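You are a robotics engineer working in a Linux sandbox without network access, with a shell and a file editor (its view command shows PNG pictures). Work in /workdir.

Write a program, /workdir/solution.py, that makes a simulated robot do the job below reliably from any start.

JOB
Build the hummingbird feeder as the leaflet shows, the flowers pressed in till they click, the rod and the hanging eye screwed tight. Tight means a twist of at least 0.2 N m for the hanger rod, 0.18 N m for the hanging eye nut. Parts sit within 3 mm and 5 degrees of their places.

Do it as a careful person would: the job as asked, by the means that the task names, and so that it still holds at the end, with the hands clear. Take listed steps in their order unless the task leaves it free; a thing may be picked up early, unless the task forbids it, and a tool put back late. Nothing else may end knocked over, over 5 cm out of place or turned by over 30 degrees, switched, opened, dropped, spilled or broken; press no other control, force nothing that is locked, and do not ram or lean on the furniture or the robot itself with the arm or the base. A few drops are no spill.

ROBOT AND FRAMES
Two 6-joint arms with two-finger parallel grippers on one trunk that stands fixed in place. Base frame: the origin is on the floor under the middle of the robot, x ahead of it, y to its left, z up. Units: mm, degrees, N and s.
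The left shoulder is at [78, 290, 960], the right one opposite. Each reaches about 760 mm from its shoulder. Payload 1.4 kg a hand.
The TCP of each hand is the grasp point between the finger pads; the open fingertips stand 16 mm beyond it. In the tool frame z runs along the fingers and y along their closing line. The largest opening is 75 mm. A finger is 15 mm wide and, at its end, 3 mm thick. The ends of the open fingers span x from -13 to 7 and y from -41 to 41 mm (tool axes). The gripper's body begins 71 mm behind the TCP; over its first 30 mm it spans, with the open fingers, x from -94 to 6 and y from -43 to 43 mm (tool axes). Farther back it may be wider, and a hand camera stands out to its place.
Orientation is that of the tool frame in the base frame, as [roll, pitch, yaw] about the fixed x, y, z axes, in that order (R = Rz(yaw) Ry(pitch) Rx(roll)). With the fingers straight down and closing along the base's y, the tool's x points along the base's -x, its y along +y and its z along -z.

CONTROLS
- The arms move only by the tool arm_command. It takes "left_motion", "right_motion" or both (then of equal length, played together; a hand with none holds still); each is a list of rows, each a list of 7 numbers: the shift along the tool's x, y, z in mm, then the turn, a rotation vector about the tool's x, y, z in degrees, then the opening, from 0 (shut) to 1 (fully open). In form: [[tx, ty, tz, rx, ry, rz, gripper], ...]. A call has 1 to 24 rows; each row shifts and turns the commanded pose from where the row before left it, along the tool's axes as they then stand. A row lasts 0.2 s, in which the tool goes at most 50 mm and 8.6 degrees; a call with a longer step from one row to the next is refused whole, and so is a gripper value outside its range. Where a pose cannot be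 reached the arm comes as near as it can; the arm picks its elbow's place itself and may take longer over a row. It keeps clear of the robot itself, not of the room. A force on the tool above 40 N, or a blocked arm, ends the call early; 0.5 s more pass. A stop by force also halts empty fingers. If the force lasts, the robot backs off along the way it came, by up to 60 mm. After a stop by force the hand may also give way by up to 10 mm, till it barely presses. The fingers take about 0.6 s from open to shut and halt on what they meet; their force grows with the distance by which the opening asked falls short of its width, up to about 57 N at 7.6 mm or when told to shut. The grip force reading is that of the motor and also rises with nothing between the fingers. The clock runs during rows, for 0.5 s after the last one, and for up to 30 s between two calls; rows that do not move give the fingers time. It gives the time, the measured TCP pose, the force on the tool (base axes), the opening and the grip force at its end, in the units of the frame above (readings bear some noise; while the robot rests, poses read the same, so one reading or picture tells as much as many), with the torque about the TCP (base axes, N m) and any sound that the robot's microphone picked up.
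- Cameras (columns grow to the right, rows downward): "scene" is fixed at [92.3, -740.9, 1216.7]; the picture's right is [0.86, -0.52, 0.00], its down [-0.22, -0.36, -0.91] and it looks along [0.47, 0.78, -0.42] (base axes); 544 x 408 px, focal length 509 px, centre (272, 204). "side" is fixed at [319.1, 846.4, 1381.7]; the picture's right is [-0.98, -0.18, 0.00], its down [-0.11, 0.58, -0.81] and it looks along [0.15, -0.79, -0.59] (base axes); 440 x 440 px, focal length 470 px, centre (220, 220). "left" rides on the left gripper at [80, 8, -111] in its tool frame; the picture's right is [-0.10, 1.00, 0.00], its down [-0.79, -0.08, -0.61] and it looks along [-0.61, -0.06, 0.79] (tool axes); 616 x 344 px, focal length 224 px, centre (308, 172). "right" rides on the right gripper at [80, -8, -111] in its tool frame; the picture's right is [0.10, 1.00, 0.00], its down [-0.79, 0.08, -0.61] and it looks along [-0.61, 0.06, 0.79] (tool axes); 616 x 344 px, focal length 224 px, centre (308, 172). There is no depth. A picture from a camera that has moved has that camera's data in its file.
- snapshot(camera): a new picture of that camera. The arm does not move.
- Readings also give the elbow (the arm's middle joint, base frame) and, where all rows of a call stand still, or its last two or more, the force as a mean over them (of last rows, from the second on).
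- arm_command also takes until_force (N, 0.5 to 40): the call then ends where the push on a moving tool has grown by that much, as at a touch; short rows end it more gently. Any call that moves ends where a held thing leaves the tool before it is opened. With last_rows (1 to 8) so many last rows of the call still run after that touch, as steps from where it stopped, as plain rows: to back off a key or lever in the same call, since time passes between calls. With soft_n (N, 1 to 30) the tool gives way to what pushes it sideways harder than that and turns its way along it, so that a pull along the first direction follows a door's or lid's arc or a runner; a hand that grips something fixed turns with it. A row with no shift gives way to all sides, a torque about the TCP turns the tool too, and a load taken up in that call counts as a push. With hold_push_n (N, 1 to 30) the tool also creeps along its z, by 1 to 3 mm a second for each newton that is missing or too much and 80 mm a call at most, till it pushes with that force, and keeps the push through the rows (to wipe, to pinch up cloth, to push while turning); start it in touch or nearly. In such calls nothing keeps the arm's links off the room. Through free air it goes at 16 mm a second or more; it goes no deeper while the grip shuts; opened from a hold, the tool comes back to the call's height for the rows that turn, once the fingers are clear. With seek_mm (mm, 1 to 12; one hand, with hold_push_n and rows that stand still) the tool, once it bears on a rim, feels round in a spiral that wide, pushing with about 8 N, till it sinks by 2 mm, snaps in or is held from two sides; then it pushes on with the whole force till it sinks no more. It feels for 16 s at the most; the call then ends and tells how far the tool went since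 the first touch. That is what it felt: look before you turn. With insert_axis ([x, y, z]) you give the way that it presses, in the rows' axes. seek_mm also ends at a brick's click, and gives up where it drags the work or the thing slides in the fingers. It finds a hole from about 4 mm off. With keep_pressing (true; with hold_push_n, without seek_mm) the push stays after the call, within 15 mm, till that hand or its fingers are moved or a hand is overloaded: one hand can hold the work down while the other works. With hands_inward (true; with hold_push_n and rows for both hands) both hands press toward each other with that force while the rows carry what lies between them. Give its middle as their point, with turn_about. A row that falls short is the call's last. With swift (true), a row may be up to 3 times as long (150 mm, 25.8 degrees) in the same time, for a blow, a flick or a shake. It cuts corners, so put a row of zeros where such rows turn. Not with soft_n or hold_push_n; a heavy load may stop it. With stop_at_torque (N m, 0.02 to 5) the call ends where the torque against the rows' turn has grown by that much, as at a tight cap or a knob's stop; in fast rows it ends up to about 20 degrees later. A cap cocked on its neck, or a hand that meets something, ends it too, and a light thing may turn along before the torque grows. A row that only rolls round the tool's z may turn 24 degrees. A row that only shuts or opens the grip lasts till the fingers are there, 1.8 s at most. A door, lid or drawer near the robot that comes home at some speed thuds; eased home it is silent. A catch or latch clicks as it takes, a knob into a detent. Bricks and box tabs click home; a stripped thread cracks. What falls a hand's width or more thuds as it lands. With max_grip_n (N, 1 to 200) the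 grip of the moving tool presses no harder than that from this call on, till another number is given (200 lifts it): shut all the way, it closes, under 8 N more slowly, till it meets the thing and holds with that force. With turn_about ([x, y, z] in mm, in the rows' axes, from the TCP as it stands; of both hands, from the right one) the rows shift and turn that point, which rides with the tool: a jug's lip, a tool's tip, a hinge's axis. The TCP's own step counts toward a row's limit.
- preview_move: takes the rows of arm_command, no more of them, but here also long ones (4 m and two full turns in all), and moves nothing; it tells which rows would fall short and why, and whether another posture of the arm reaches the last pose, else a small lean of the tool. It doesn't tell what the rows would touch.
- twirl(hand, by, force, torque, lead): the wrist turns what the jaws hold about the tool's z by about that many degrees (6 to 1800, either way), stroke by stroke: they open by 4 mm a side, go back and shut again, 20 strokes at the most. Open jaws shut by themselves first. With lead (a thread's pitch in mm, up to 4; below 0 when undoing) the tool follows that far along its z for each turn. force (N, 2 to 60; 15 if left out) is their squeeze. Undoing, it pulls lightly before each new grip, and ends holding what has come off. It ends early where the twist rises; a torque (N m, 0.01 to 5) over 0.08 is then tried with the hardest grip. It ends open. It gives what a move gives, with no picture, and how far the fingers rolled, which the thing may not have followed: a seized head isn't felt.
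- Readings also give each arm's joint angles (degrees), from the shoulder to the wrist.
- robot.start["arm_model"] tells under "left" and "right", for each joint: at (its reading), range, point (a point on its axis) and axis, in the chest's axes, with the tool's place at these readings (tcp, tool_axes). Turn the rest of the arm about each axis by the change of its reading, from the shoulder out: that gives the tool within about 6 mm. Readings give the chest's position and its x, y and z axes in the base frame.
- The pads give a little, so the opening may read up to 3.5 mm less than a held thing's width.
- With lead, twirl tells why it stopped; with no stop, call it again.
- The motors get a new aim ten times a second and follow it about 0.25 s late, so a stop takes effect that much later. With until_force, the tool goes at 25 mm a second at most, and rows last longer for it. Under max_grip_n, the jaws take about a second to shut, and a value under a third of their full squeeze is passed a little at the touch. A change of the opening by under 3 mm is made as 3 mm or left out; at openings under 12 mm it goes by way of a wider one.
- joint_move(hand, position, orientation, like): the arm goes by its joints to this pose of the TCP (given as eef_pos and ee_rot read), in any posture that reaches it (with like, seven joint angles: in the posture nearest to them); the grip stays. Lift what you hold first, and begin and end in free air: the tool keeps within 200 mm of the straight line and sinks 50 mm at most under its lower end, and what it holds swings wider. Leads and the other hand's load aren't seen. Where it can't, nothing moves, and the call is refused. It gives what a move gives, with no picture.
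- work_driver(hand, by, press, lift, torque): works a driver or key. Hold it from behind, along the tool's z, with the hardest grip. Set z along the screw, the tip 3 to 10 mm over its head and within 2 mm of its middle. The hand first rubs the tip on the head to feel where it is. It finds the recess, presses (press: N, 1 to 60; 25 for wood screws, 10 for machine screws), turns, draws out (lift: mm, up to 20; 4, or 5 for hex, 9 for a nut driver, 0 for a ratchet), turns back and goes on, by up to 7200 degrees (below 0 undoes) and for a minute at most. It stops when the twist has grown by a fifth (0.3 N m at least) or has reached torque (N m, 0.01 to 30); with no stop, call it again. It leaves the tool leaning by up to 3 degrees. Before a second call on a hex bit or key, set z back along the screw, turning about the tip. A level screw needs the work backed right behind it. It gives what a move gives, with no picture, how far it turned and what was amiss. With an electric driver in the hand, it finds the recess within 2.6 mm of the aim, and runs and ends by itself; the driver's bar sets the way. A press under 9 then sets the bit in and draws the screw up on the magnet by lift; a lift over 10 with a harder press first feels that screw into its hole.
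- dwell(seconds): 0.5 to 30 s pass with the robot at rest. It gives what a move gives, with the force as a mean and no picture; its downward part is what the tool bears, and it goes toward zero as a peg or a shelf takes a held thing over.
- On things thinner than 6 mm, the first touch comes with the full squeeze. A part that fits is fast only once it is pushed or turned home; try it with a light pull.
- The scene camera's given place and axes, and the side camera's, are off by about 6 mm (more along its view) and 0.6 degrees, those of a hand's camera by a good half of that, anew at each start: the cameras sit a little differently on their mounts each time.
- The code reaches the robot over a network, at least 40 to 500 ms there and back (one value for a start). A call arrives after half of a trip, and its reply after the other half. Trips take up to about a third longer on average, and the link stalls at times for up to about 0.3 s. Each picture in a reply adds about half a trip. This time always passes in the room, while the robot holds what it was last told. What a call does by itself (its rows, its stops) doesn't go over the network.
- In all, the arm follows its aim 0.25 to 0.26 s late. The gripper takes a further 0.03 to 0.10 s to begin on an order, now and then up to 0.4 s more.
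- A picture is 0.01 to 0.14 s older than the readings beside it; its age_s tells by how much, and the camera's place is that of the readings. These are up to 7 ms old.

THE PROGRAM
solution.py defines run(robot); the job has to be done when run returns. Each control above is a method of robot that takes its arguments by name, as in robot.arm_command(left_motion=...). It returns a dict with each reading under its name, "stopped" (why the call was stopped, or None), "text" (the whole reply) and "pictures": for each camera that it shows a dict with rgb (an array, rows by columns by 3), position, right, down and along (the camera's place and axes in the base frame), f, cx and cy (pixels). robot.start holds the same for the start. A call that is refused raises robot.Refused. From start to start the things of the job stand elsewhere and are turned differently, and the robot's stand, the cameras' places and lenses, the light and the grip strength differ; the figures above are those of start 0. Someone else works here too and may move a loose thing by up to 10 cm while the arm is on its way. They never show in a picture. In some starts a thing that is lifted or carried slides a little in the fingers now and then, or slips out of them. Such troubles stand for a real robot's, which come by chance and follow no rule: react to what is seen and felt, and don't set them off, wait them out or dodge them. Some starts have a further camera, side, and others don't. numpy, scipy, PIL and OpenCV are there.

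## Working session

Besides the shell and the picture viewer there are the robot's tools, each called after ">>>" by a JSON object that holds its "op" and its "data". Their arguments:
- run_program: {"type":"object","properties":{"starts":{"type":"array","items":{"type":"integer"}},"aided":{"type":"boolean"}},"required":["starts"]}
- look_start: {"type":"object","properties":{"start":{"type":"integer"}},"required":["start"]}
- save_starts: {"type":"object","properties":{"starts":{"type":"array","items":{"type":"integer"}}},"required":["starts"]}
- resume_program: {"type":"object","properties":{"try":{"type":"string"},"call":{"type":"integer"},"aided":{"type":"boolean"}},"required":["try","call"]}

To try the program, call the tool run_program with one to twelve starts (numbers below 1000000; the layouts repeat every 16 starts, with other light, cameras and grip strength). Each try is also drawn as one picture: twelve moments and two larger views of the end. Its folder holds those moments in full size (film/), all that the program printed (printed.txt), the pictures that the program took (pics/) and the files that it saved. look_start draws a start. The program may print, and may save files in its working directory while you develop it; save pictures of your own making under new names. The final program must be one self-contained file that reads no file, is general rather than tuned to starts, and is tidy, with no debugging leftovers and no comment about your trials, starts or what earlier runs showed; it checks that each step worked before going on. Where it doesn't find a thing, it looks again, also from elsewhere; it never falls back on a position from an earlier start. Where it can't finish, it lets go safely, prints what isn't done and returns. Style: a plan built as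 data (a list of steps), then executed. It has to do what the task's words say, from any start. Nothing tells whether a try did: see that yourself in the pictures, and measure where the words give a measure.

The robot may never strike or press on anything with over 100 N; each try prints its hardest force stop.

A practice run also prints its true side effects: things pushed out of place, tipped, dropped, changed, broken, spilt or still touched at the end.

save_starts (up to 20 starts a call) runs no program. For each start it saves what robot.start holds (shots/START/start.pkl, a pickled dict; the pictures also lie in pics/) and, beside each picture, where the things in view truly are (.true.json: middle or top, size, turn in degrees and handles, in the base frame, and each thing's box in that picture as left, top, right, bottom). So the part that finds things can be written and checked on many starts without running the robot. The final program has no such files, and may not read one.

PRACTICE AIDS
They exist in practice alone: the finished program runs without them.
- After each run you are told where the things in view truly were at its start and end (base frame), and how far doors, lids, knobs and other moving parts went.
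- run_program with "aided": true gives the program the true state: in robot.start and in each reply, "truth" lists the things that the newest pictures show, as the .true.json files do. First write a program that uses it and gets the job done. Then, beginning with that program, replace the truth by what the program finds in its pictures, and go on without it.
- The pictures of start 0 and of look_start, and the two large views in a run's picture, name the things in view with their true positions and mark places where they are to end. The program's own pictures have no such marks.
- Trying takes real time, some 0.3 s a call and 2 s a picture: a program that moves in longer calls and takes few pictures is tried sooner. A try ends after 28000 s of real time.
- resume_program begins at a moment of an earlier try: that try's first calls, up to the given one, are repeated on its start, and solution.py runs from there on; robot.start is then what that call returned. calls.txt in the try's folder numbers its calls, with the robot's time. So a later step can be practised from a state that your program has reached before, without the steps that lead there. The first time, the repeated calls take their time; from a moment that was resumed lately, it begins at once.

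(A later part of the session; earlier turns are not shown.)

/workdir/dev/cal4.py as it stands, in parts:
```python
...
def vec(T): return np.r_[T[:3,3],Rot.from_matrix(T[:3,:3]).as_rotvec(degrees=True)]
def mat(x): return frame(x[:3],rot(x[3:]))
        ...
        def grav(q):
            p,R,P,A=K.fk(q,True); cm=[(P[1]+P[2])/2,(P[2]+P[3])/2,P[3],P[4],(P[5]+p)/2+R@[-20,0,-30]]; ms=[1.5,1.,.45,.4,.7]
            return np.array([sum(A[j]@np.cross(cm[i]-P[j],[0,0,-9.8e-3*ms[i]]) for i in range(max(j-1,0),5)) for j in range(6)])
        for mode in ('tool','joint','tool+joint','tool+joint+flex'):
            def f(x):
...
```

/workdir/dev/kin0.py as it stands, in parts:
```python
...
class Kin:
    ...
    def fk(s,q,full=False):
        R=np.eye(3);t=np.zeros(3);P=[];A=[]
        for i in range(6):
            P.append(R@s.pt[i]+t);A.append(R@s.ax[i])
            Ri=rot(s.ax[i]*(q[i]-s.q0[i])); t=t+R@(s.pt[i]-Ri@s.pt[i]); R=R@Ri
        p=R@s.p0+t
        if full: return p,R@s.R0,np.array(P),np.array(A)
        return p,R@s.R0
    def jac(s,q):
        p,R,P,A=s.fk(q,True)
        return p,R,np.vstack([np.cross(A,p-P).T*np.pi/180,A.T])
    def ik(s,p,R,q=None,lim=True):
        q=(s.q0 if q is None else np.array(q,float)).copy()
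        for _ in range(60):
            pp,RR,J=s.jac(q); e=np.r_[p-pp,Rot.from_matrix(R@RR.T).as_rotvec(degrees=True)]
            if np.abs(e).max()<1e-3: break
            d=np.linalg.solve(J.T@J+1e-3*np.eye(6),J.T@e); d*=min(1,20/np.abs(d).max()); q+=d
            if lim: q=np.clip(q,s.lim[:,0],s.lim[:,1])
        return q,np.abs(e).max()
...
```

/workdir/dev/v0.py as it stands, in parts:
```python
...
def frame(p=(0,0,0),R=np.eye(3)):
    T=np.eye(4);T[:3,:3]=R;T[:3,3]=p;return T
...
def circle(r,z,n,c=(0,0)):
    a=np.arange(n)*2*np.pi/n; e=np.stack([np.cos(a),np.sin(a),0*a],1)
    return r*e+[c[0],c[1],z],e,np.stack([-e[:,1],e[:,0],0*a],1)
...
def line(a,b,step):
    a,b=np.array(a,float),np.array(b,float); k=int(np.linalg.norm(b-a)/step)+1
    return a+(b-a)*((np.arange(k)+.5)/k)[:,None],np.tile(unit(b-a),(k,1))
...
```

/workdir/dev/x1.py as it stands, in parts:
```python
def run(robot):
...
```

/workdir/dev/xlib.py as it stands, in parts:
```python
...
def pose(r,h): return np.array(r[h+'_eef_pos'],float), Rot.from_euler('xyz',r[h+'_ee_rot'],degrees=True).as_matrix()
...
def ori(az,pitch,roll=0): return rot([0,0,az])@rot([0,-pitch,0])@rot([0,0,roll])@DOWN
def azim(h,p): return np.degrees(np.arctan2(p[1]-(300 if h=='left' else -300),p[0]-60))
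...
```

```bash
cd /workdir/dev; cat > cal5.py <<'EOF'
s=open('cal4.py').read()
s=s[:s.index("        for mode in")]+'''
        if run[-1]=='0' and h=='right': data=data[:7]+data[9:]
        dirs=[];prev=K.q0;sg=np.zeros(6)
        for q,_,_ in data: sg=np.where(abs(q-prev)>1.2,np.sign(q-prev),sg); dirs.append(sg); prev=q
        for mode in ('j f b','j f b B','j f b l','j f b g','j f g'):
            def f(x):
                r=[]
                for (q,Tt,Tr),sg in zip(data,dirs):
                    q2=q+x[6:12]+x[12:18]*grav(q)+x[24:30]*sg*('l' in mode)+x[30:36]*(q-[0,35,95,35,90,0])/50*('g' in mode)
                    e=vec(inv(mat(np.r_[x[18:21]*('b' in mode),x[21:24]*('B' in mode)])@frame(*K.fk(q2))@mat(x[:6]))@Tt); r.append(e*[1,1,1,3,3,3])
                return np.r_[np.concatenate(r),x*np.r_[[.1]*3,[1]*3,[.15]*6,[1]*6,[.03]*3,[.3]*3,[.5]*6,[.3]*6]]
            s=least_squares(f,np.zeros(36),loss='soft_l1'); e=s.fun[:-36].reshape(-1,6)/[1,1,1,3,3,3]; x=s.x.round(1)
            np.set_printoptions(precision=2,floatmode='maxprec')
            print(run[4:],h[0],mode,'rms',e.std(0),'tool',x[:6],'j',x[6:12],'f',s.x[13:16],'b',x[18:21],*[x[a:b] for m,a,b in (('B',21,24),('l',24,30),('g',30,36)) if m in mode])
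'''
exec(s)
EOF
python3 cal5.py | sed 's/  */ /g'
```

```text
start16 l j f b rms [0.51 1.18 0.68 0.22 0.18 0.17] tool [-1.3 4. -2.8 0. -0.1 0. ] j [ 0.7 -1.4 0.7 1.8 1.7 -2. ] f [ 0.06 -0.02 0.57] b [13.3 -2.2 -4.2]
start16 l j f b B rms [0.51 1.14 0.63 0.07 0.14 0.13] tool [-1.2 4.7 -2.7 0.1 0. 0. ] j [-0.2 0.2 0.2 1.6 1.6 -1.9] f [0.03 0.03 0.54] b [21. -1.5 -3.9] [-0. -0.9 -0.9]
start16 l j f b l rms [0.45 0.66 0.33 0.23 0.15 0.16] tool [-2. 3.8 -2.6 0. -0. 0. ] j [ 0.6 -1.3 0.5 1.6 1.7 -1.9] f [0.08 0. 0.49] b [11.8 -2.1 -3.6] [-0.1 -0.1 -0. -0.1 0. -0.2]
start16 l j f b g rms [0.53 1.19 0.65 0.22 0.15 0.18] tool [-1.4 4.1 -3. 0. -0.1 0. ] j [ 0.7 -1.4 0.6 2.2 1.7 -2. ] f [ 0.06 -0.02 -0.01] b [13. -2.2 -5.4] [-0.1 -0.1 -0.2 -0.6 -0.6 -0.5]
start16 l j f g rms [0.52 1.59 0.69 0.17 0.24 0.46] tool [-4. 4.6 -1.7 0. 0.1 0. ] j [ 0.9 -1.3 -2.5 2.4 1.7 -2. ] f [0.3 0.05 0.09] b [ 0. 0. -0.] [-1.3 -2.3 0.5 -0.2 -0.9 -3.3]
start16 r j f b rms [0.42 0.79 0.42 0.14 0.08 0.24] tool [ 2.5 -2.8 -1.6 0.6 0.2 0.1] j [-0.6 0.4 -0.2 0.8 -1. 6. ] f [-0.01 -0.05 0.5 ] b [ 2.4 -1.6 -1.4]
start16 r j f b B rms [0.45 0.69 0.49 0.11 0.1 0.19] tool [ 2.4 -2.6 -1.9 0.6 0.2 0.1] j [-0.9 0.9 -0.3 0.9 -0.6 6. ] f [ 0.01 -0.07 0.56] b [ 9.4 3.1 -0.7] [ 0.3 -0.5 0.3]
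start16 r j f b l rms [0.31 0.19 0.3 0.11 0.08 0.11] tool [ 1.6 -2.9 -1.3 0.6 0.1 0.1] j [-0.5 -1. 0.6 1. -0.9 6. ] f [ 0.06 -0.08 0.6 ] b [ 4.9 -2.6 -3.7] [-0.2 -0. -0. -0. 0. -0.1]
start16 r j f b g rms [0.37 0.66 0.43 0.15 0.06 0.17] tool [ 2.8 -2.9 -1. 0.6 0.2 0.1] j [-0.8 0.3 0.7 0.7 -1. 5.9] f [-0.08 -0.06 0.57] b [ 6. -1.1 -2.1] [ 0.7 0.6 -0.2 -0.2 0.5 -0.3]
start16 r j f g rms [0.54 0.65 0.47 0.16 0.12 0.21] tool [ 2.9 -2.8 -2.3 0.6 0.2 0.1] j [-0.9 1.4 -1.2 0.7 -1. 5.7] f [-0.04 0. 0.34] b [-0. -0. -0.] [ 0.1 -0.1 0. -0. 0.2 -0.2]
start0 l j f b rms [0.43 0.99 0.67 0.27 0.14 0.16] tool [-1.4 0.2 0.4 -0. -0.1 0. ] j [ 0.7 -0.9 0.3 1.7 1.8 -2. ] f [0.04 0.01 0.44] b [12.7 -1.5 -4.4]
start0 l j f b B rms [0.42 0.92 0.62 0.07 0.11 0.11] tool [-1.3 0.8 0.5 -0. 0.1 0. ] j [-0.2 0.8 -0.2 1.6 1.7 -2. ] f [0.01 0.05 0.43] b [22. -1.8 -3.8] [-0.1 -1. -1. ]
start0 l j f b l rms [0.31 0.58 0.3 0.27 0.13 0.17] tool [-2. 0.7 0.4 -0. 0. 0. ] j [ 0.8 -1. 0.3 1.7 1.8 -1.8] f [0.06 0. 0.36] b [11.6 -1.4 -4.5] [-0.1 -0.1 -0. -0. 0. 0.2]
start0 l j f b g rms [0.43 0.97 0.67 0.27 0.12 0.15] tool [-1.1 0.2 0.5 -0. -0.1 0. ] j [ 0.7 0.1 0.1 1.8 1.8 -2. ] f [-0.07 0.09 0.06] b [13.4 -1.7 -4. ] [ 0.1 0.6 -0.2 -0.4 0. -0.3]
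start0 l j f g rms [0.49 1.46 0.66 0.2 0.22 0.49] tool [-3.8 1.3 1.2 -0. 0. 0. ] j [ 1. -0.5 -2.7 2.3 1.8 -2.1] f [0.24 0.06 0.12] b [-0. -0. -0.] [-1.2 -2. 0.4 -0.1 -0.3 -1.5]
start0 r j f b rms [3.25 4.78 0.65 1.25 1.28 1.63] tool [-5.7 1.3 -0.4 0. 0.3 0.1] j [-0.5 0.8 0.1 0.5 -0.3 5.8] f [-0.03 -0.19 0.35] b [ 0.3 -1.9 -5.1]
start0 r j f b B rms [3.28 4.77 0.62 1.24 1.28 1.62] tool [-5.9 1.3 -0.4 0. 0.3 0.1] j [-0.5 1.2 -0.1 0.5 -0.4 5.8] f [-0.05 -0.17 0.3 ] b [ 2.9 -3.1 -5.5] [-0.1 -0.2 -0. ]
start0 r j f b l rms [3.27 4.78 0.58 1.25 1.28 1.63] tool [-5.5 1. -0. 0. 0.3 0.1] j [-0.4 0.7 0.3 0.4 -0.3 5.4] f [-0.02 -0.23 0.31] b [ 0.2 -1.5 -4. ] [ 0. -0.1 -0. -0. 0. -0.4]
start0 r j f b g rms [3.17 4.75 0.57 1.26 1.21 1.64] tool [-4.4 2.5 1.5 0. 0.2 0.1] j [-0.6 -1. 1.2 0.1 -0.3 5.8] f [ 0.09 -0.26 1.05] b [ 4. -3. -3.7] [ 0.6 -0.2 0.3 0.6 0.2 0.3]
start0 r j f g rms [3.12 4.72 0.61 1.26 1.26 1.63] tool [-4.5 -0.2 0.4 0. 0.2 0.1] j [-0.6 1.8 -0. -0.3 -0.3 5.7] f [-0.06 -0.2 1. ] b [ 0. -0. -0.] [ 0.2 0.1 0.3 0.7 0.1 -0. ]
```

```bash
cd /workdir/dev
cat > x2.py <<'EOF'
def run(robot):
    st=robot.start; H=('left','right'); K={h:Kin(st,h) for h in H}; log=[('start',None,st)]
    rng=np.random.default_rng(int(abs(st['left_eef_pos'][0]*10+st['right_eef_pos'][1]*1000)))
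    cmd={h:pose(st,h) for h in H}; qc={h:K[h].q0.copy() for h in H}; S={'r':st}
    def meas(h): return np.array(S['r'][h+'_joint angles'])[[0,1,3,4,5,6]]
    def play(Q,g=1.):
        a={}
        for h in H:
            rows=[]; p,R=cmd[h]
            for q in Q[h]:
                p1,R1=K[h].fk(q); rows.append([*map(float,R.T@(p1-p)),*map(float,Rot.from_matrix(R.T@R1).as_rotvec(degrees=True)),g]); p,R=p1,R1
            cmd[h]=(p,R); qc[h]=np.array(Q[h][-1]); a[h+'_motion']=rows
        S['r']=robot.arm_command(swift=True,**a); log.append(('play',Q,S['r']))
    def big(t,g=1.,hold=2):
        Q={}; q1={}
        for h,sg in zip(H,(1,-1)):
            p=[t[0],sg*t[1],t[2]]; q1[h]=K[h].ik(np.array(p),ori(azim(h,p),t[3]),qc[h])[0]
        n=int(max(np.abs(q1[h]-qc[h]).max() for h in H)/9)+2
        for h in H: Q[h]=[qc[h]+(q1[h]-qc[h])*min(1,(i+1)/n) for i in range(n+hold)]
        play(Q,g)
    def snap(cs):
        for c in cs: log.append(('snap',None,robot.snapshot(camera=c)))
    def wiggle(n):
        for _ in range(n):
            Q={}; nh=rng.integers(1,4); relax=rng.random()<.7
            for h in H:
                u=rng.random(6); d=np.where(u<.15,0,np.where(u<.65,rng.uniform(.05,.5,6),rng.uniform(.5,2,6)))*rng.choice([-1,1],6)
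                f=np.array([.5,1.3,1.1,.8,.5,.8])*rng.uniform(.4,1.5,6); q=meas(h)
                d=np.where(abs(q-base[h])>2,-np.sign(q-base[h])*abs(d),d)
                Q[h]=[q+d+np.sign(d)*f]*nh+([q+d] if relax else [])
            play(Q)
            if rng.random()<.15: play({h:[qc[h]] for h in H})
    big((390,270,1000,5),hold=4); snap(('left','right','scene'))
    base=dict(qc); wiggle(12)
    big((550,270,990,22),hold=4); snap(H)
    base=dict(qc); wiggle(12)
    big((520,130,985,25),g=0.,hold=4); snap(H)
    big((400,170,985,12),g=0.35,hold=4); snap(H)
    base=dict(qc); wiggle(10)
    pickle.dump(log,open('log.pkl','wb'))
EOF
(cat xlib.py; sed -n '/^class Kin/,/^if __name/p' kin0.py | head -n -1; cat x2.py) > ../solution.py; python3 -c "import ast;ast.parse(open('../solution.py').read())"
```

```text
(no output)
```

>>> {"op": "run_program", "data": {"starts": [1,2,3,5,6,7,10,11,12,15]}}

```text
start 1: the program ran to its end; ended at 62 s after 53 calls; force stops 0; side effects: none; picture: runs/005_start1/film.png
truly, at the start (base frame, mm): nectar basin middle [437.0, 224.0, 778.0], turned -90.0 degrees; feeder cover middle [409.0, 525.0, 758.0], turned -80.0 degrees; perch ring middle [412.0, 40.0, 752.0], turned 97.0 degrees; feeder rain roof middle [625.0, 478.0, 766.0], turned 94.0 degrees; ant moat cup middle [595.0, 78.0, 758.0], turned -19.0 degrees; hanger rod middle [465.0, -166.0, 813.0], turned -90.0 degrees; hanging eye nut middle [533.0, -198.0, 756.0], turned -107.0 degrees; flower port middle [600.0, 199.0, 756.0], turned 43.0 degrees; flower port middle [312.0, 304.0, 747.0], turned -179.0 degrees; flower port middle [552.0, 320.0, 756.0], turned 24.0 degrees; flower port middle [639.0, 263.0, 756.0], turned 163.0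 degrees; feeder parts board middle [497.0, 224.0, 744.0], turned -90.0 degrees
truly, at the end (base frame, mm): nectar basin middle [437.0, 224.0, 778.0], turned -90.0 degrees; feeder cover middle [409.0, 525.0, 758.0], turned -80.0 degrees; perch ring middle [412.0, 40.0, 752.0], turned 97.0 degrees; feeder rain roof middle [625.0, 478.0, 766.0], turned 94.0 degrees; ant moat cup middle [595.0, 78.0, 758.0], turned -19.0 degrees; hanger rod middle [465.0, -166.0, 813.0], turned -90.0 degrees; hanging eye nut middle [533.0, -198.0, 756.0], turned -107.0 degrees; flower port middle [600.0, 199.0, 756.0], turned 43.0 degrees; flower port middle [312.0, 304.0, 747.0], turned -179.0 degrees; flower port middle [552.0, 320.0, 756.0], turned 24.0 degrees; flower port middle [639.0, 263.0, 756.0], turned 163.0 degrees; feeder parts board middle [497.0, 224.0, 744.0], turned -90.0 degrees; feeder leaflet middle [806.0, -23.0, 868.0], turned -94.0 degrees
truly, parts that move: meter cupboard door turns from 0 (shut) to 105 (open) degrees: 0 at the start, 0 to 0 on the way, 0 at the end

start 2: the program ran to its end; ended at 62 s after 52 calls; force stops 0; side effects: none; picture: runs/005_start2/film.png
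truly, at the start (base frame, mm): nectar basin middle [476.0, 197.0, 778.0], turned -156.0 degrees; feeder cover middle [450.0, 481.0, 758.0], turned -79.0 degrees; perch ring middle [559.0, -58.0, 752.0], turned -170.0 degrees; feeder rain roof middle [621.0, 432.0, 766.0], turned -89.0 degrees; ant moat cup middle [406.0, 5.0, 758.0], turned 55.0 degrees; hanger rod middle [517.0, -209.0, 813.0], turned -89.0 degrees; hanging eye nut middle [398.0, -214.0, 756.0], turned -170.0 degrees; flower port middle [354.0, 240.0, 747.0], turned -33.0 degrees; flower port middle [357.0, 145.0, 747.0], turned 89.0 degrees; flower port middle [646.0, 307.0, 756.0], turned -170.0 degrees; flower port middle [600.0, 190.0, 756.0], turned 50.0 degrees; feeder parts board middle [543.0, 182.0, 744.0], turned -89.0 degrees
truly, at the end (base frame, mm): nectar basin middle [476.0, 197.0, 778.0], turned -156.0 degrees; feeder cover middle [450.0, 481.0, 758.0], turned -79.0 degrees; perch ring middle [559.0, -58.0, 752.0], turned -170.0 degrees; feeder rain roof middle [621.0, 432.0, 766.0], turned -89.0 degrees; ant moat cup middle [406.0, 5.0, 758.0], turned 55.0 degrees; hanger rod middle [517.0, -209.0, 813.0], turned -89.0 degrees; hanging eye nut middle [398.0, -214.0, 756.0], turned -170.0 degrees; flower port middle [354.0, 240.0, 747.0], turned -33.0 degrees; flower port middle [357.0, 145.0, 747.0], turned 89.0 degrees; flower port middle [646.0, 307.0, 756.0], turned -170.0 degrees; flower port middle [600.0, 190.0, 756.0], turned 50.0 degrees; feeder parts board middle [543.0, 182.0, 744.0], turned -89.0 degrees
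truly, parts that move: meter cupboard door turns from 0 (shut) to 105 (open) degrees: 0 at the start, 0 to 0 on the way, 0 at the end

start 3: the program ran to its end; ended at 67 s after 50 calls; force stops 0; side effects: none; picture: runs/005_start3/film.png
truly, at the start (base frame, mm): nectar basin middle [475.0, 63.0, 778.0], turned 177.0 degrees; feeder cover middle [448.0, 320.0, 758.0], turned -80.0 degrees; perch ring middle [468.0, -230.0, 752.0], turned -102.0 degrees; feeder rain roof middle [657.0, 137.0, 766.0], turned 72.0 degrees; ant moat cup middle [621.0, -136.0, 758.0], turned 76.0 degrees; hanger rod middle [508.0, -370.0, 813.0], turned -90.0 degrees; hanging eye nut middle [375.0, -401.0, 756.0], turned 124.0 degrees; flower port middle [355.0, 175.0, 743.0], turned -131.0 degrees; flower port middle [380.0, -62.0, 756.0], turned 59.0 degrees; flower port middle [468.0, 200.0, 756.0], turned -90.0 degrees; flower port middle [675.0, 1.0, 756.0], turned -12.0 degrees; feeder parts board middle [538.0, 20.0, 744.0], turned -90.0 degrees
truly, at the end (base frame, mm): nectar basin middle [475.0, 63.0, 778.0], turned 177.0 degrees; feeder cover middle [448.0, 320.0, 758.0], turned -80.0 degrees; perch ring middle [468.0, -230.0, 752.0], turned -102.0 degrees; feeder rain roof middle [657.0, 137.0, 766.0], turned 72.0 degrees; ant moat cup middle [621.0, -136.0, 758.0], turned 76.0 degrees; hanger rod middle [508.0, -370.0, 813.0], turned -90.0 degrees; hanging eye nut middle [375.0, -401.0, 756.0], turned 124.0 degrees; flower port middle [355.0, 175.0, 743.0], turned -131.0 degrees; flower port middle [380.0, -62.0, 756.0], turned 59.0 degrees; flower port middle [468.0, 200.0, 756.0], turned -90.0 degrees; flower port middle [675.0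, 1.0, 756.0], turned -12.0 degrees; feeder parts board middle [538.0, 20.0, 744.0], turned -90.0 degrees
truly, parts that move: meter cupboard door turns from 0 (shut) to 105 (open) degrees: 0 at the start, 0 to 0 on the way, 0 at the end

start 5: the program ran to its end; ended at 57 s after 52 calls; force stops 0; side effects: none; picture: runs/005_start5/film.png
truly, at the start (base frame, mm): nectar basin middle [428.0, 220.0, 778.0], turned -90.0 degrees; feeder cover middle [360.0, 494.0, 758.0], turned 52.0 degrees; perch ring middle [533.0, -19.0, 752.0], turned 32.0 degrees; feeder rain roof middle [568.0, 470.0, 766.0], turned -90.0 degrees; ant moat cup middle [312.0, 81.0, 757.0], turned 31.0 degrees; hanger rod middle [458.0, -170.0, 813.0], turned -90.0 degrees; hanging eye nut middle [554.0, -168.0, 756.0], turned 161.0 degrees; flower port middle [328.0, 219.0, 756.0], turned 157.0 degrees; flower port middle [612.0, 219.0, 756.0], turned 77.0 degrees; flower port middle [541.0, 320.0, 756.0], turned 27.0 degrees; flower port middle [332.0, 316.0, 756.0], turned 68.0 degrees; feeder parts board middle [488.0, 220.0, 744.0], turned -90.0 degrees
truly, at the end (base frame, mm): nectar basin middle [428.0, 220.0, 778.0], turned -90.0 degrees; feeder cover middle [360.0, 494.0, 758.0], turned 52.0 degrees; perch ring middle [533.0, -19.0, 752.0], turned 32.0 degrees; feeder rain roof middle [568.0, 470.0, 766.0], turned -90.0 degrees; ant moat cup middle [312.0, 81.0, 757.0], turned 31.0 degrees; hanger rod middle [458.0, -170.0, 813.0], turned -90.0 degrees; hanging eye nut middle [554.0, -168.0, 756.0], turned 161.0 degrees; flower port middle [328.0, 219.0, 756.0], turned 157.0 degrees; flower port middle [612.0, 219.0, 756.0], turned 77.0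 degrees; flower port middle [541.0, 320.0, 756.0], turned 27.0 degrees; flower port middle [332.0, 316.0, 756.0], turned 68.0 degrees; feeder parts board middle [488.0, 220.0, 744.0], turned -90.0 degrees
truly, parts that move: meter cupboard door turns from 0 (shut) to 105 (open) degrees: 0 at the start, 0 to 0 on the way, 0 at the end

start 6: the program ran to its end; ended at 59 s after 54 calls; force stops 0; side effects: none; picture: runs/005_start6/film.png
truly, at the start (base frame, mm): nectar basin middle [555.0, 68.0, 778.0], turned 138.0 degrees; feeder cover middle [461.0, 381.0, 758.0], turned -80.0 degrees; perch ring middle [564.0, -163.0, 752.0], turned 89.0 degrees; feeder rain roof middle [718.0, 303.0, 766.0], turned 5.0 degrees; ant moat cup middle [390.0, 11.0, 758.0], turned -57.0 degrees; hanger rod middle [515.0, -310.0, 813.0], turned -90.0 degrees; hanging eye nut middle [441.0, -94.0, 756.0], turned 74.0 degrees; flower port middle [431.0, 81.0, 756.0], turned -11.0 degrees; flower port middle [522.0, 253.0, 756.0], turned 178.0 degrees; flower port middle [480.0, 261.0, 756.0], turned -90.0 degrees; flower port middle [586.0, 310.0, 756.0], turned -153.0 degrees
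truly, at the end (base frame, mm): nectar basin middle [555.0, 68.0, 778.0], turned 138.0 degrees; feeder cover middle [461.0, 381.0, 758.0], turned -80.0 degrees; perch ring middle [564.0, -163.0, 752.0], turned 89.0 degrees; feeder rain roof middle [718.0, 303.0, 766.0], turned 5.0 degrees; ant moat cup middle [390.0, 11.0, 758.0], turned -57.0 degrees; hanger rod middle [515.0, -310.0, 813.0], turned -90.0 degrees; hanging eye nut middle [441.0, -94.0, 756.0], turned 74.0 degrees; flower port middle [431.0, 81.0, 756.0], turned -11.0 degrees; flower port middle [522.0, 253.0, 756.0], turned 178.0 degrees; flower port middle [480.0, 261.0, 756.0], turned -90.0 degrees; flower port middle [586.0, 310.0, 756.0], turned -153.0 degrees; feeder parts board middle [548.0, 80.0, 744.0], turned -90.0 degrees
truly, parts that move: meter cupboard door turns from 0 (shut) to 105 (open) degrees: 0 at the start, 0 to 0 on the way, 0 at the end

start 7: the program ran to its end; ended at 69 s after 52 calls; force stops 0; side effects: none; picture: runs/005_start7/film.png
truly, at the start (base frame, mm): nectar basin middle [478.0, 73.0, 778.0], turned -89.0 degrees; feeder cover middle [412.0, 358.0, 758.0], turned -11.0 degrees; perch ring middle [474.0, -177.0, 752.0], turned -101.0 degrees; feeder rain roof middle [672.0, 272.0, 766.0], turned 147.0 degrees; ant moat cup middle [589.0, 18.0, 758.0], turned -79.0 degrees; hanger rod middle [517.0, -316.0, 813.0], turned -89.0 degrees; hanging eye nut middle [407.0, -364.0, 747.0], turned 131.0 degrees; flower port middle [382.0, 131.0, 756.0], turned 79.0 degrees; flower port middle [590.0, 77.0, 756.0], turned -174.0 degrees; flower port middle [449.0, 158.0, 752.0], turned -69.0 degrees; flower port middle [486.0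, -33.0, 756.0], turned 108.0 degrees; feeder parts board middle [538.0, 74.0, 744.0], turned -89.0 degrees
truly, at the end (base frame, mm): nectar basin middle [478.0, 73.0, 778.0], turned -89.0 degrees; feeder cover middle [412.0, 358.0, 758.0], turned -11.0 degrees; perch ring middle [474.0, -177.0, 752.0], turned -101.0 degrees; feeder rain roof middle [672.0, 272.0, 766.0], turned 147.0 degrees; ant moat cup middle [589.0, 18.0, 758.0], turned -79.0 degrees; hanger rod middle [517.0, -316.0, 813.0], turned -89.0 degrees; hanging eye nut middle [407.0, -364.0, 747.0], turned 131.0 degrees; flower port middle [382.0, 131.0, 756.0], turned 79.0 degrees; flower port middle [590.0, 77.0, 756.0], turned -174.0 degrees; flower port middle [449.0, 158.0, 752.0], turned -69.0 degrees; flower port middle [486.0, -33.0, 756.0], turned 108.0 degrees; feeder parts board middle [538.0, 74.0, 744.0], turned -89.0 degrees
truly, parts that move: meter cupboard door turns from 0 (shut) to 105 (open) degrees: 0 at the start, 0 to 0 on the way, 0 at the end

start 10: the program ran to its end; ended at 59 s after 55 calls; force stops 0; side effects: none; picture: runs/005_start10/film.png
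truly, at the start (base frame, mm): nectar basin middle [479.0, 215.0, 778.0], turned -90.0 degrees; feeder cover middle [451.0, 528.0, 758.0], turned 69.0 degrees; perch ring middle [448.0, -46.0, 752.0], turned 179.0 degrees; feeder rain roof middle [659.0, 358.0, 766.0], turned 66.0 degrees; ant moat cup middle [628.0, 161.0, 758.0], turned -164.0 degrees; hanger rod middle [511.0, -175.0, 813.0], turned -90.0 degrees; hanging eye nut middle [568.0, -218.0, 747.0], turned -177.0 degrees; flower port middle [578.0, 530.0, 756.0], turned 76.0 degrees; flower port middle [378.0, 234.0, 756.0], turned -21.0 degrees; flower port middle [524.0, 394.0, 756.0], turned 33.0 degrees; flower port middle [585.0, 60.0, 756.0], turned -177.0 degrees
truly, at the end (base frame, mm): nectar basin middle [479.0, 215.0, 778.0], turned -90.0 degrees; feeder cover middle [451.0, 528.0, 758.0], turned 69.0 degrees; perch ring middle [448.0, -46.0, 752.0], turned 179.0 degrees; feeder rain roof middle [659.0, 358.0, 766.0], turned 66.0 degrees; ant moat cup middle [628.0, 161.0, 758.0], turned -164.0 degrees; hanger rod middle [511.0, -175.0, 813.0], turned -90.0 degrees; hanging eye nut middle [568.0, -218.0, 747.0], turned -177.0 degrees; flower port middle [578.0, 530.0, 756.0], turned 76.0 degrees; flower port middle [378.0, 234.0, 756.0], turned -21.0 degrees; flower port middle [524.0, 394.0, 756.0], turned 33.0 degrees; flower port middle [585.0, 60.0, 756.0], turned -177.0 degrees; feeder parts board middle [539.0, 216.0, 744.0], turned -90.0 degrees

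start 11: the program ran to its end; ended at 63 s after 54 calls; force stops 0; side effects: none; picture: runs/005_start11/film.png
truly, at the start (base frame, mm): nectar basin middle [491.0, 180.0, 778.0], turned -99.0 degrees; feeder cover middle [441.0, 445.0, 758.0], turned -79.0 degrees; perch ring middle [602.0, -55.0, 752.0], turned -57.0 degrees; feeder rain roof middle [611.0, 397.0, 766.0], turned -89.0 degrees; ant moat cup middle [433.0, -67.0, 758.0], turned -6.0 degrees; hanger rod middle [511.0, -244.0, 813.0], turned -89.0 degrees; hanging eye nut middle [396.0, -260.0, 756.0], turned -9.0 degrees; flower port middle [611.0, 180.0, 756.0], turned 119.0 degrees; flower port middle [382.0, 229.0, 756.0], turned 1.0 degrees; flower port middle [616.0, 280.0, 756.0], turned -161.0 degrees; flower port middle [357.0, -43.0, 744.0], turned -159.0 degrees; feeder parts board middle [535.0, 146.0, 744.0], turned -89.0 degrees
truly, at the end (base frame, mm): nectar basin middle [491.0, 180.0, 778.0], turned -99.0 degrees; feeder cover middle [441.0, 445.0, 758.0], turned -79.0 degrees; perch ring middle [602.0, -55.0, 752.0], turned -57.0 degrees; feeder rain roof middle [611.0, 397.0, 766.0], turned -89.0 degrees; ant moat cup middle [433.0, -67.0, 758.0], turned -6.0 degrees; hanger rod middle [511.0, -244.0, 813.0], turned -89.0 degrees; hanging eye nut middle [396.0, -260.0, 756.0], turned -9.0 degrees; flower port middle [611.0, 180.0, 756.0], turned 119.0 degrees; flower port middle [382.0, 229.0, 756.0], turned 1.0 degrees; flower port middle [616.0, 280.0, 756.0], turned -161.0 degrees; flower port middle [357.0, -43.0, 744.0], turned -159.0 degrees; feeder parts board middle [535.0, 146.0, 744.0], turned -89.0 degrees
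truly, parts that move: meter cupboard door turns from 0 (shut) to 105 (open) degrees: 0 at the start, 0 to 0 on the way, 0 at the end

start 12: the program ran to its end; ended at 54 s after 51 calls; force stops 0; side effects: none; picture: runs/005_start12/film.png
truly, at the start (base frame, mm): nectar basin middle [474.0, 179.0, 778.0], turned -91.0 degrees; feeder cover middle [451.0, 480.0, 758.0], turned -81.0 degrees; perch ring middle [459.0, -70.0, 752.0], turned -103.0 degrees; feeder rain roof middle [720.0, 426.0, 765.0], turned -141.0 degrees; ant moat cup middle [620.0, 33.0, 758.0], turned 75.0 degrees; hanger rod middle [496.0, -211.0, 813.0], turned -91.0 degrees; hanging eye nut middle [483.0, 85.0, 756.0], turned -169.0 degrees; flower port middle [590.0, 224.0, 756.0], turned 154.0 degrees; flower port middle [360.0, 202.0, 747.0], turned 113.0 degrees; flower port middle [640.0, 295.0, 756.0], turned 102.0 degrees; flower port middle [518.0, 358.0, 756.0], turned 121.0 degrees
truly, at the end (base frame, mm): nectar basin middle [474.0, 179.0, 778.0], turned -91.0 degrees; feeder cover middle [451.0, 480.0, 758.0], turned -81.0 degrees; perch ring middle [459.0, -70.0, 752.0], turned -103.0 degrees; feeder rain roof middle [720.0, 426.0, 765.0], turned -141.0 degrees; ant moat cup middle [620.0, 33.0, 758.0], turned 75.0 degrees; hanger rod middle [496.0, -211.0, 813.0], turned -91.0 degrees; hanging eye nut middle [483.0, 85.0, 756.0], turned -169.0 degrees; flower port middle [590.0, 224.0, 756.0], turned 154.0 degrees; flower port middle [360.0, 202.0, 747.0], turned 113.0 degrees; flower port middle [640.0, 295.0, 756.0], turned 102.0 degrees; flower port middle [518.0, 358.0, 756.0], turned 121.0 degrees; feeder parts board middle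 [534.0, 178.0, 744.0], turned -91.0 degrees
truly, parts that move: meter cupboard door turns from 0 (shut) to 105 (open) degrees: 0 at the start, 0 to 0 on the way, 0 at the end

start 15: the program ran to its end; ended at 56 s after 52 calls; force stops 0; side effects: none; picture: runs/005_start15/film.png
truly, at the start (base frame, mm): nectar basin middle [518.0, 234.0, 778.0], turned 3.0 degrees; feeder cover middle [438.0, 505.0, 758.0], turned -78.0 degrees; perch ring middle [493.0, -49.0, 752.0], turned 1.0 degrees; feeder rain roof middle [681.0, 466.0, 766.0], turned 40.0 degrees; ant moat cup middle [500.0, 91.0, 758.0], turned -167.0 degrees; hanger rod middle [518.0, -183.0, 813.0], turned -88.0 degrees; hanging eye nut middle [354.0, -94.0, 743.0], turned -70.0 degrees; flower port middle [415.0, 194.0, 756.0], turned -19.0 degrees; flower port middle [631.0, 161.0, 756.0], turned -6.0 degrees; flower port middle [656.0, 333.0, 756.0], turned 177.0 degrees; flower port middle [585.0, 90.0, 756.0], turned -78.0 degrees; feeder parts board middle [537.0, 207.0, 744.0], turned -88.0 degrees
truly, at the end (base frame, mm): nectar basin middle [518.0, 234.0, 778.0], turned 3.0 degrees; feeder cover middle [438.0, 505.0, 758.0], turned -78.0 degrees; perch ring middle [493.0, -49.0, 752.0], turned 1.0 degrees; feeder rain roof middle [681.0, 466.0, 766.0], turned 40.0 degrees; ant moat cup middle [500.0, 91.0, 758.0], turned -167.0 degrees; hanger rod middle [518.0, -183.0, 813.0], turned -88.0 degrees; hanging eye nut middle [354.0, -94.0, 743.0], turned -70.0 degrees; flower port middle [415.0, 194.0, 756.0], turned -19.0 degrees; flower port middle [631.0, 161.0, 756.0], turned -6.0 degrees; flower port middle [656.0, 333.0, 756.0], turned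 177.0 degrees; flower port middle [585.0, 90.0, 756.0], turned -78.0 degrees; feeder parts board middle [537.0, 207.0, 744.0], turned -88.0 degrees
```

```bash
ls /workdir/runs
```

```text
002_start7
003_start0
004_start0
004_start16
005_start1
005_start10
005_start11
005_start12
005_start15
005_start2
005_start3
005_start5
005_start6
005_start7
```

```bash
cd /workdir/dev; cat > id1.py <<'EOF'
from kin0 import *
import glob
np.set_printoptions(precision=2,suppress=True,linewidth=200,floatmode='fixed')
def load():
    out=[]
    for run in sorted(glob.glob('/workdir/runs/005_*')):
        L=pickle.load(open(run+'/log.pkl','rb')); st=L[0][2]
        for h in ('left','right'):
            K=Kin(st,h); seq=[]
            def meas(r):
                q=np.array(r[h+'_joint angles'])[[0,1,3,4,5,6]]; p,R,J=K.jac(q)
                e=np.r_[r[h+'_eef_pos']-p,Rot.from_matrix(Rot.from_euler('xyz',r[h+'_ee_rot'],degrees=True).as_matrix()@R.T).as_rotvec(degrees=True)]
                W=np.array([.3]*3+[1]*3)[:,None]; return q+np.linalg.solve((W*J).T@(W*J)+np.eye(6),(W*J).T@(W[:,0]*e))
            for kind,Q,r in L[1:]:
                if kind=='play': seq.append((np.array(Q[h]),meas(r),r['time'],r['stopped']))
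            out.append((run[14:],h,K,seq))
    return out
if __name__=='__main__':
    data=load(); pickle.dump([(a,b,d) for a,b,c,d in data],open('id.pkl','wb'))
    import cv2
    im=np.full((2*330,3*500,3),255,np.uint8)
    for a,h,K,seq in data:
        print(a,h,[s[3] for s in seq if s[3]],np.median([s[2]-p[2]-.2*len(s[0]) for p,s in zip(seq,seq[1:])]).round(2),end=' | ')
        for p,s in zip(seq,seq[1:]):
            Q=s[0]
            if len(Q)>4 or len(Q)<2: continue
            relax=not np.allclose(Q[-1],Q[0]); nh=len(Q)-relax
            for j in range(6):
                x=Q[0][j]-p[1][j]; y=s[1][j]-p[1][j]
                col=[(255,0,0),(0,160,0),(0,0,255)][nh-1] if relax else (0,0,0)
                cv2.circle(im,(int(j%3*500+250+x*70),int(j//3*330+165-y*70)),2,col,-1)
    for j in range(6):
        for g in range(-3,4): cv2.line(im,(j%3*500+250+g*70,j//3*330+10),(j%3*500+250+g*70,j//3*330+320),(200,200,200))
        for g in range(-2,3): cv2.line(im,(j%3*500+20,j//3*330+165+g*70),(j%3*500+480,j//3*330+165+g*70),(200,200,200))
    cv2.imwrite('/tmp/c.png',im[...,::-1])
EOF
python3 id1.py
```

```text
005_start1 left [] 0.7 | 005_start1 right [] 0.7 | 005_start10 left [] 0.6 | 005_start10 right [] 0.6 | 005_start11 left [] 0.7 | 005_start11 right [] 0.7 | 005_start12 left [] 0.6 | 005_start12 right [] 0.6 | 005_start15 left [] 0.6 | 005_start15 right [] 0.6 | 005_start2 left [] 0.7 | 005_start2 right [] 0.7 | 005_start3 left [] 0.9 | 005_start3 right [] 0.9 | 005_start5 left [] 0.7 | 005_start5 right [] 0.7 | 005_start6 left [] 0.7 | 005_start6 right [] 0.7 | 005_start7 left [] 0.9 | 005_start7 right [] 0.9 | 
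```

View /tmp/c.png

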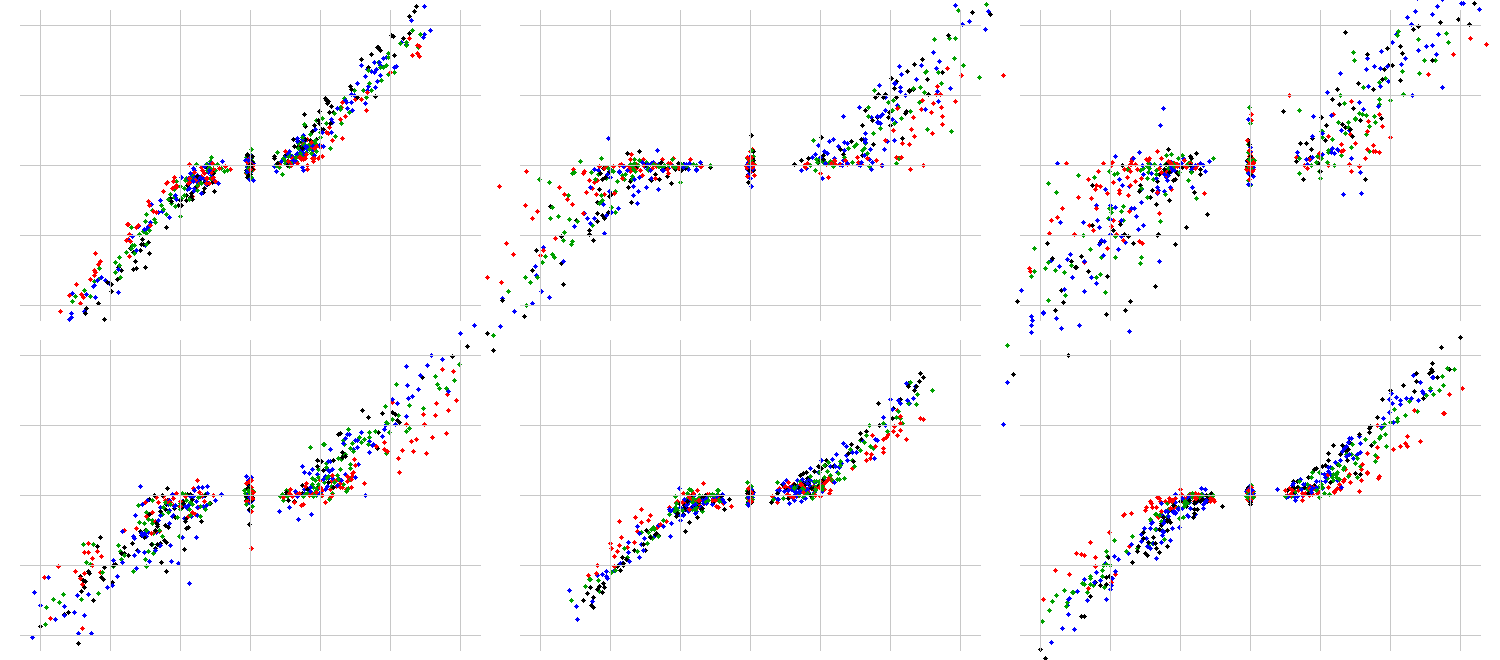

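```bash
cd /workdir/dev; cat > id2.py <<'EOF'
import pickle,numpy as np
from scipy.optimize import least_squares
np.set_printoptions(precision=2,suppress=True,linewidth=200,floatmode='fixed')
data=pickle.load(open('id.pkl','rb'))
dt=0.025
def pack(seq):
    C=[];q0=[];q1=[];g=[];k=0;N=[]
    for p,s in zip(seq,seq[1:]):
        Q=s[0]
        if len(Q)>4: k+=1; continue
        t=np.arange(0,1.7,dt); kn=np.r_[0,0.2*np.arange(1,len(Q)+1)]; V=np.vstack([p[0][-1],Q])
        C.append(np.stack([np.interp(t-0.1,kn,V[:,j]) for j in range(6)],1)); q0.append(p[1]); q1.append(s[1]); g.append(min(k,2)); N.append(t<0.2*len(Q)+0.55)
    return map(np.array,(C,q0,q1,g,N))
def sim(C,q,N,f,b,tau):
    q=q.copy()
    for i in range(C.shape[1]):
        e=C[:,i]-q+b; q+=N[:,i]*np.sign(e)*np.maximum(abs(e)-f,0)*min(1,dt/tau)
    return q
if __name__=='__main__':
  R={}
  for a,h,seq in data:
    C,q0,q1,g,N=pack(seq); o=[]
    for j in range(6):
        fn=lambda x: np.r_[sim(C[:,:,j],q0[:,j],N,x[0]+x[5:8][g],x[1]+x[8:11][g],abs(x[2]))-q1[:,j],0.3*x[3:],0.3*(x[2]-.12)]
        s=least_squares(fn,np.r_[.6,0,.12,np.zeros(8)]); o.append((s.x[0],s.x[1],s.x[2],s.fun[:len(g)].std())); R[a,h,j]=s.fun[:len(g)]
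    o=np.array(o); print(a[4:],h[0],'f',o[:,0],'b',o[:,1],'tau',o[:,2],'res',o[:,3])
  a,h,seq=data[0]
  for p,s in list(zip(seq,seq[1:]))[:16]: print(len(s[0]),(s[0][0]-p[1])[:4],(s[0][-1]-p[1])[:4],(s[1]-p[1])[:4])
EOF
python3 id2.py | sed 's/  */ /g'
```

```text
start1 l f [0.32 1.46 0.94 0.71 0.68 0.89] b [ 0.01 0.11 0.28 0.00 -0.02 -0.04] tau [0.12 0.10 0.15 0.22 0.28 0.11] res [0.07 0.13 0.23 0.14 0.06 0.08]
start1 r f [0.50 1.39 0.65 0.84 0.74 0.71] b [-0.02 0.25 0.11 0.03 -0.08 -0.02] tau [0.09 0.15 0.20 0.09 0.20 0.27] res [0.11 0.15 0.34 0.20 0.08 0.10]
start10 l f [0.50 1.38 1.10 0.82 0.63 0.67] b [-0.07 -0.03 0.07 -0.06 0.01 -0.03] tau [0.06 0.08 0.07 0.19 0.38 0.29] res [0.12 0.15 0.28 0.14 0.07 0.05]
start10 r f [0.55 1.47 0.58 0.77 0.76 0.68] b [ 0.06 0.25 0.17 0.08 -0.04 0.05] tau [0.09 0.15 0.16 0.25 0.19 0.24] res [0.12 0.24 0.29 0.16 0.09 0.10]
start11 l f [0.48 1.43 0.94 0.86 0.68 0.78] b [-0.13 0.25 -0.13 0.30 0.04 -0.03] tau [0.11 0.11 0.16 0.20 0.31 0.19] res [0.15 0.24 0.42 0.18 0.07 0.10]
start11 r f [0.46 1.50 0.64 0.86 0.58 0.73] b [-0.06 0.05 0.01 0.21 -0.08 -0.11] tau [0.16 0.07 0.33 0.05 0.38 0.21] res [0.13 0.20 0.34 0.16 0.08 0.14]
start12 l f [0.44 1.33 0.63 0.96 0.64 0.71] b [-0.04 0.38 0.07 0.13 0.05 -0.04] tau [0.07 0.18 0.22 0.10 0.19 0.16] res [0.10 0.13 0.46 0.18 0.06 0.07]
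start12 r f [0.48 1.54 0.68 0.77 0.69 0.83] b [ 0.07 0.37 0.10 0.02 0.01 -0.02] tau [0.04 0.11 0.19 0.27 0.22 0.26] res [0.10 0.09 0.20 0.14 0.09 0.08]
start15 l f [0.52 1.18 1.02 0.73 0.77 0.60] b [-0.03 0.21 0.18 -0.17 -0.05 -0.06] tau [0.09 0.32 0.03 0.33 0.23 0.20] res [0.10 0.14 0.30 0.19 0.08 0.07]
start15 r f [0.54 1.91 0.86 0.97 0.86 0.72] b [ 0.03 0.41 0.37 -0.05 -0.05 0.03] tau [0.09 0.03 0.02 0.04 0.14 0.24] res [0.11 0.10 0.30 0.19 0.10 0.08]
start2 l f [0.32 1.33 0.78 0.80 0.70 0.63] b [-0.05 -0.01 0.47 -0.07 0.03 0.02] tau [0.29 0.17 0.14 0.18 0.19 0.20] res [0.11 0.11 0.16 0.13 0.07 0.07]
start2 r f [0.34 1.37 0.79 1.04 0.70 0.90] b [ 0.11 0.20 0.20 0.06 -0.03 -0.06] tau [0.16 0.09 0.21 0.13 0.38 0.25] res [0.12 0.20 0.30 0.16 0.08 0.08]
start3 l f [0.43 1.33 0.81 0.69 0.81 0.91] b [-0.04 0.17 0.42 -0.13 0.01 0.00] tau [0.16 0.20 0.04 0.13 0.16 0.09] res [0.10 0.23 0.36 0.20 0.12 0.15]
start3 r f [0.42 1.34 0.79 0.73 0.46 0.76] b [ 0.03 0.20 0.35 -0.11 0.03 0.04] tau [0.14 0.13 0.18 0.24 0.43 0.23] res [0.09 0.14 0.32 0.19 0.08 0.11]
start5 l f [0.52 1.41 0.75 0.64 0.56 0.56] b [ 0.02 0.04 0.31 0.10 -0.02 0.06] tau [0.11 0.18 0.24 0.35 0.34 0.32] res [0.08 0.09 0.20 0.16 0.10 0.07]
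start5 r f [0.51 1.28 1.33 1.03 0.67 0.86] b [-0.03 0.24 0.23 0.01 0.05 -0.01] tau [0.08 0.17 0.11 0.10 0.35 0.21] res [0.08 0.17 0.20 0.19 0.07 0.08]
start6 l f [0.39 1.36 0.92 0.87 0.77 0.69] b [-0.04 0.46 0.32 0.04 0.02 0.00] tau [0.12 0.19 0.16 0.22 0.18 0.24] res [0.11 0.10 0.25 0.11 0.08 0.08]
start6 r f [0.26 1.40 0.73 0.84 0.85 0.83] b [ 0.02 0.29 0.08 0.10 0.08 -0.02] tau [0.15 0.08 0.15 0.22 0.30 0.20] res [0.11 0.10 0.28 0.13 0.07 0.07]
start7 l f [0.45 0.95 0.75 0.76 0.87 0.78] b [-0.03 0.41 0.12 0.04 0.01 -0.00] tau [0.11 0.44 0.19 0.13 0.12 0.20] res [0.15 0.14 0.29 0.12 0.09 0.07]
start7 r f [0.47 1.41 0.87 0.73 0.88 0.80] b [ 0.04 0.39 0.44 -0.14 0.00 0.10] tau [0.13 0.16 0.09 0.25 0.12 0.21] res [0.09 0.13 0.23 0.14 0.09 0.09]
2 [-1.67 -2.08 1.32 0.63] [-1.67 -2.08 1.32 0.63] [-1.25 -0.77 0.58 -0.09]
4 [ 0.93 0.93 -0.02 -2.47] [ 0.42 0.12 -0.02 -1.53] [ 0.50 0.15 -0.12 -1.43]
3 [-0.49 -2.67 -1.10 1.37] [-0.09 -1.82 -0.25 0.38] [-0.08 -1.08 -0.07 0.58]
3 [-0.02 1.69 -2.64 -1.01] [-0.02 0.37 -1.23 -0.38] [ 0.03 0.82 -1.87 -0.16]
3 [ 1.00 1.65 2.99 -1.32] [ 1.00 1.65 2.99 -1.32] [ 0.76 0.78 2.08 -0.43]
4 [-2.55 1.65 -0.04 1.08] [-1.81 0.35 -0.04 0.61] [-2.18 0.44 0.05 0.27]
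4 [ 1.80 0.04 -1.82 1.12] [ 1.54 0.04 -0.21 0.08] [ 1.36 0.01 -0.29 0.24]
2 [ 1.13 1.08 -2.87 -0.01] [ 0.40 0.53 -1.57 -0.01] [ 0.45 0.02 -0.97 0.01]
1 [-0.03 1.50 0.98 1.86] [-0.03 1.50 0.98 1.86] [ 0.01 0.36 -0.00 1.09]
4 [ 1.68 0.04 -1.17 -0.01] [ 1.43 0.04 -0.51 -0.01] [ 1.37 0.21 -0.12 0.23]
2 [-0.72 -3.54 0.00 -1.30] [-0.42 -1.95 0.00 -0.93] [-0.21 -1.68 0.14 -0.52]
1 [-0.21 -0.27 -0.14 -0.41] [-0.21 -0.27 -0.14 -0.41] [-0.00 0.01 -0.00 -0.01]
2 [ 0.74 1.81 -2.68 -0.74] [ 0.35 0.55 -1.84 -0.25] [ 0.26 0.07 -0.62 -0.18]
1 [ 0.10 0.48 -1.22 -0.07] [ 0.10 0.48 -1.22 -0.07] [-0.00 -0.01 -0.01 0.01]
9 [-0.51 5.76 -8.07 -1.30] [ -2.93 26.85 -35.47 -6.21] [ -2.82 25.55 -34.19 -5.44]
4 [ 1.38 2.06 0.90 -2.45] [ 0.92 0.15 0.35 -1.74] [ 0.90 0.36 0.69 -1.97]
```

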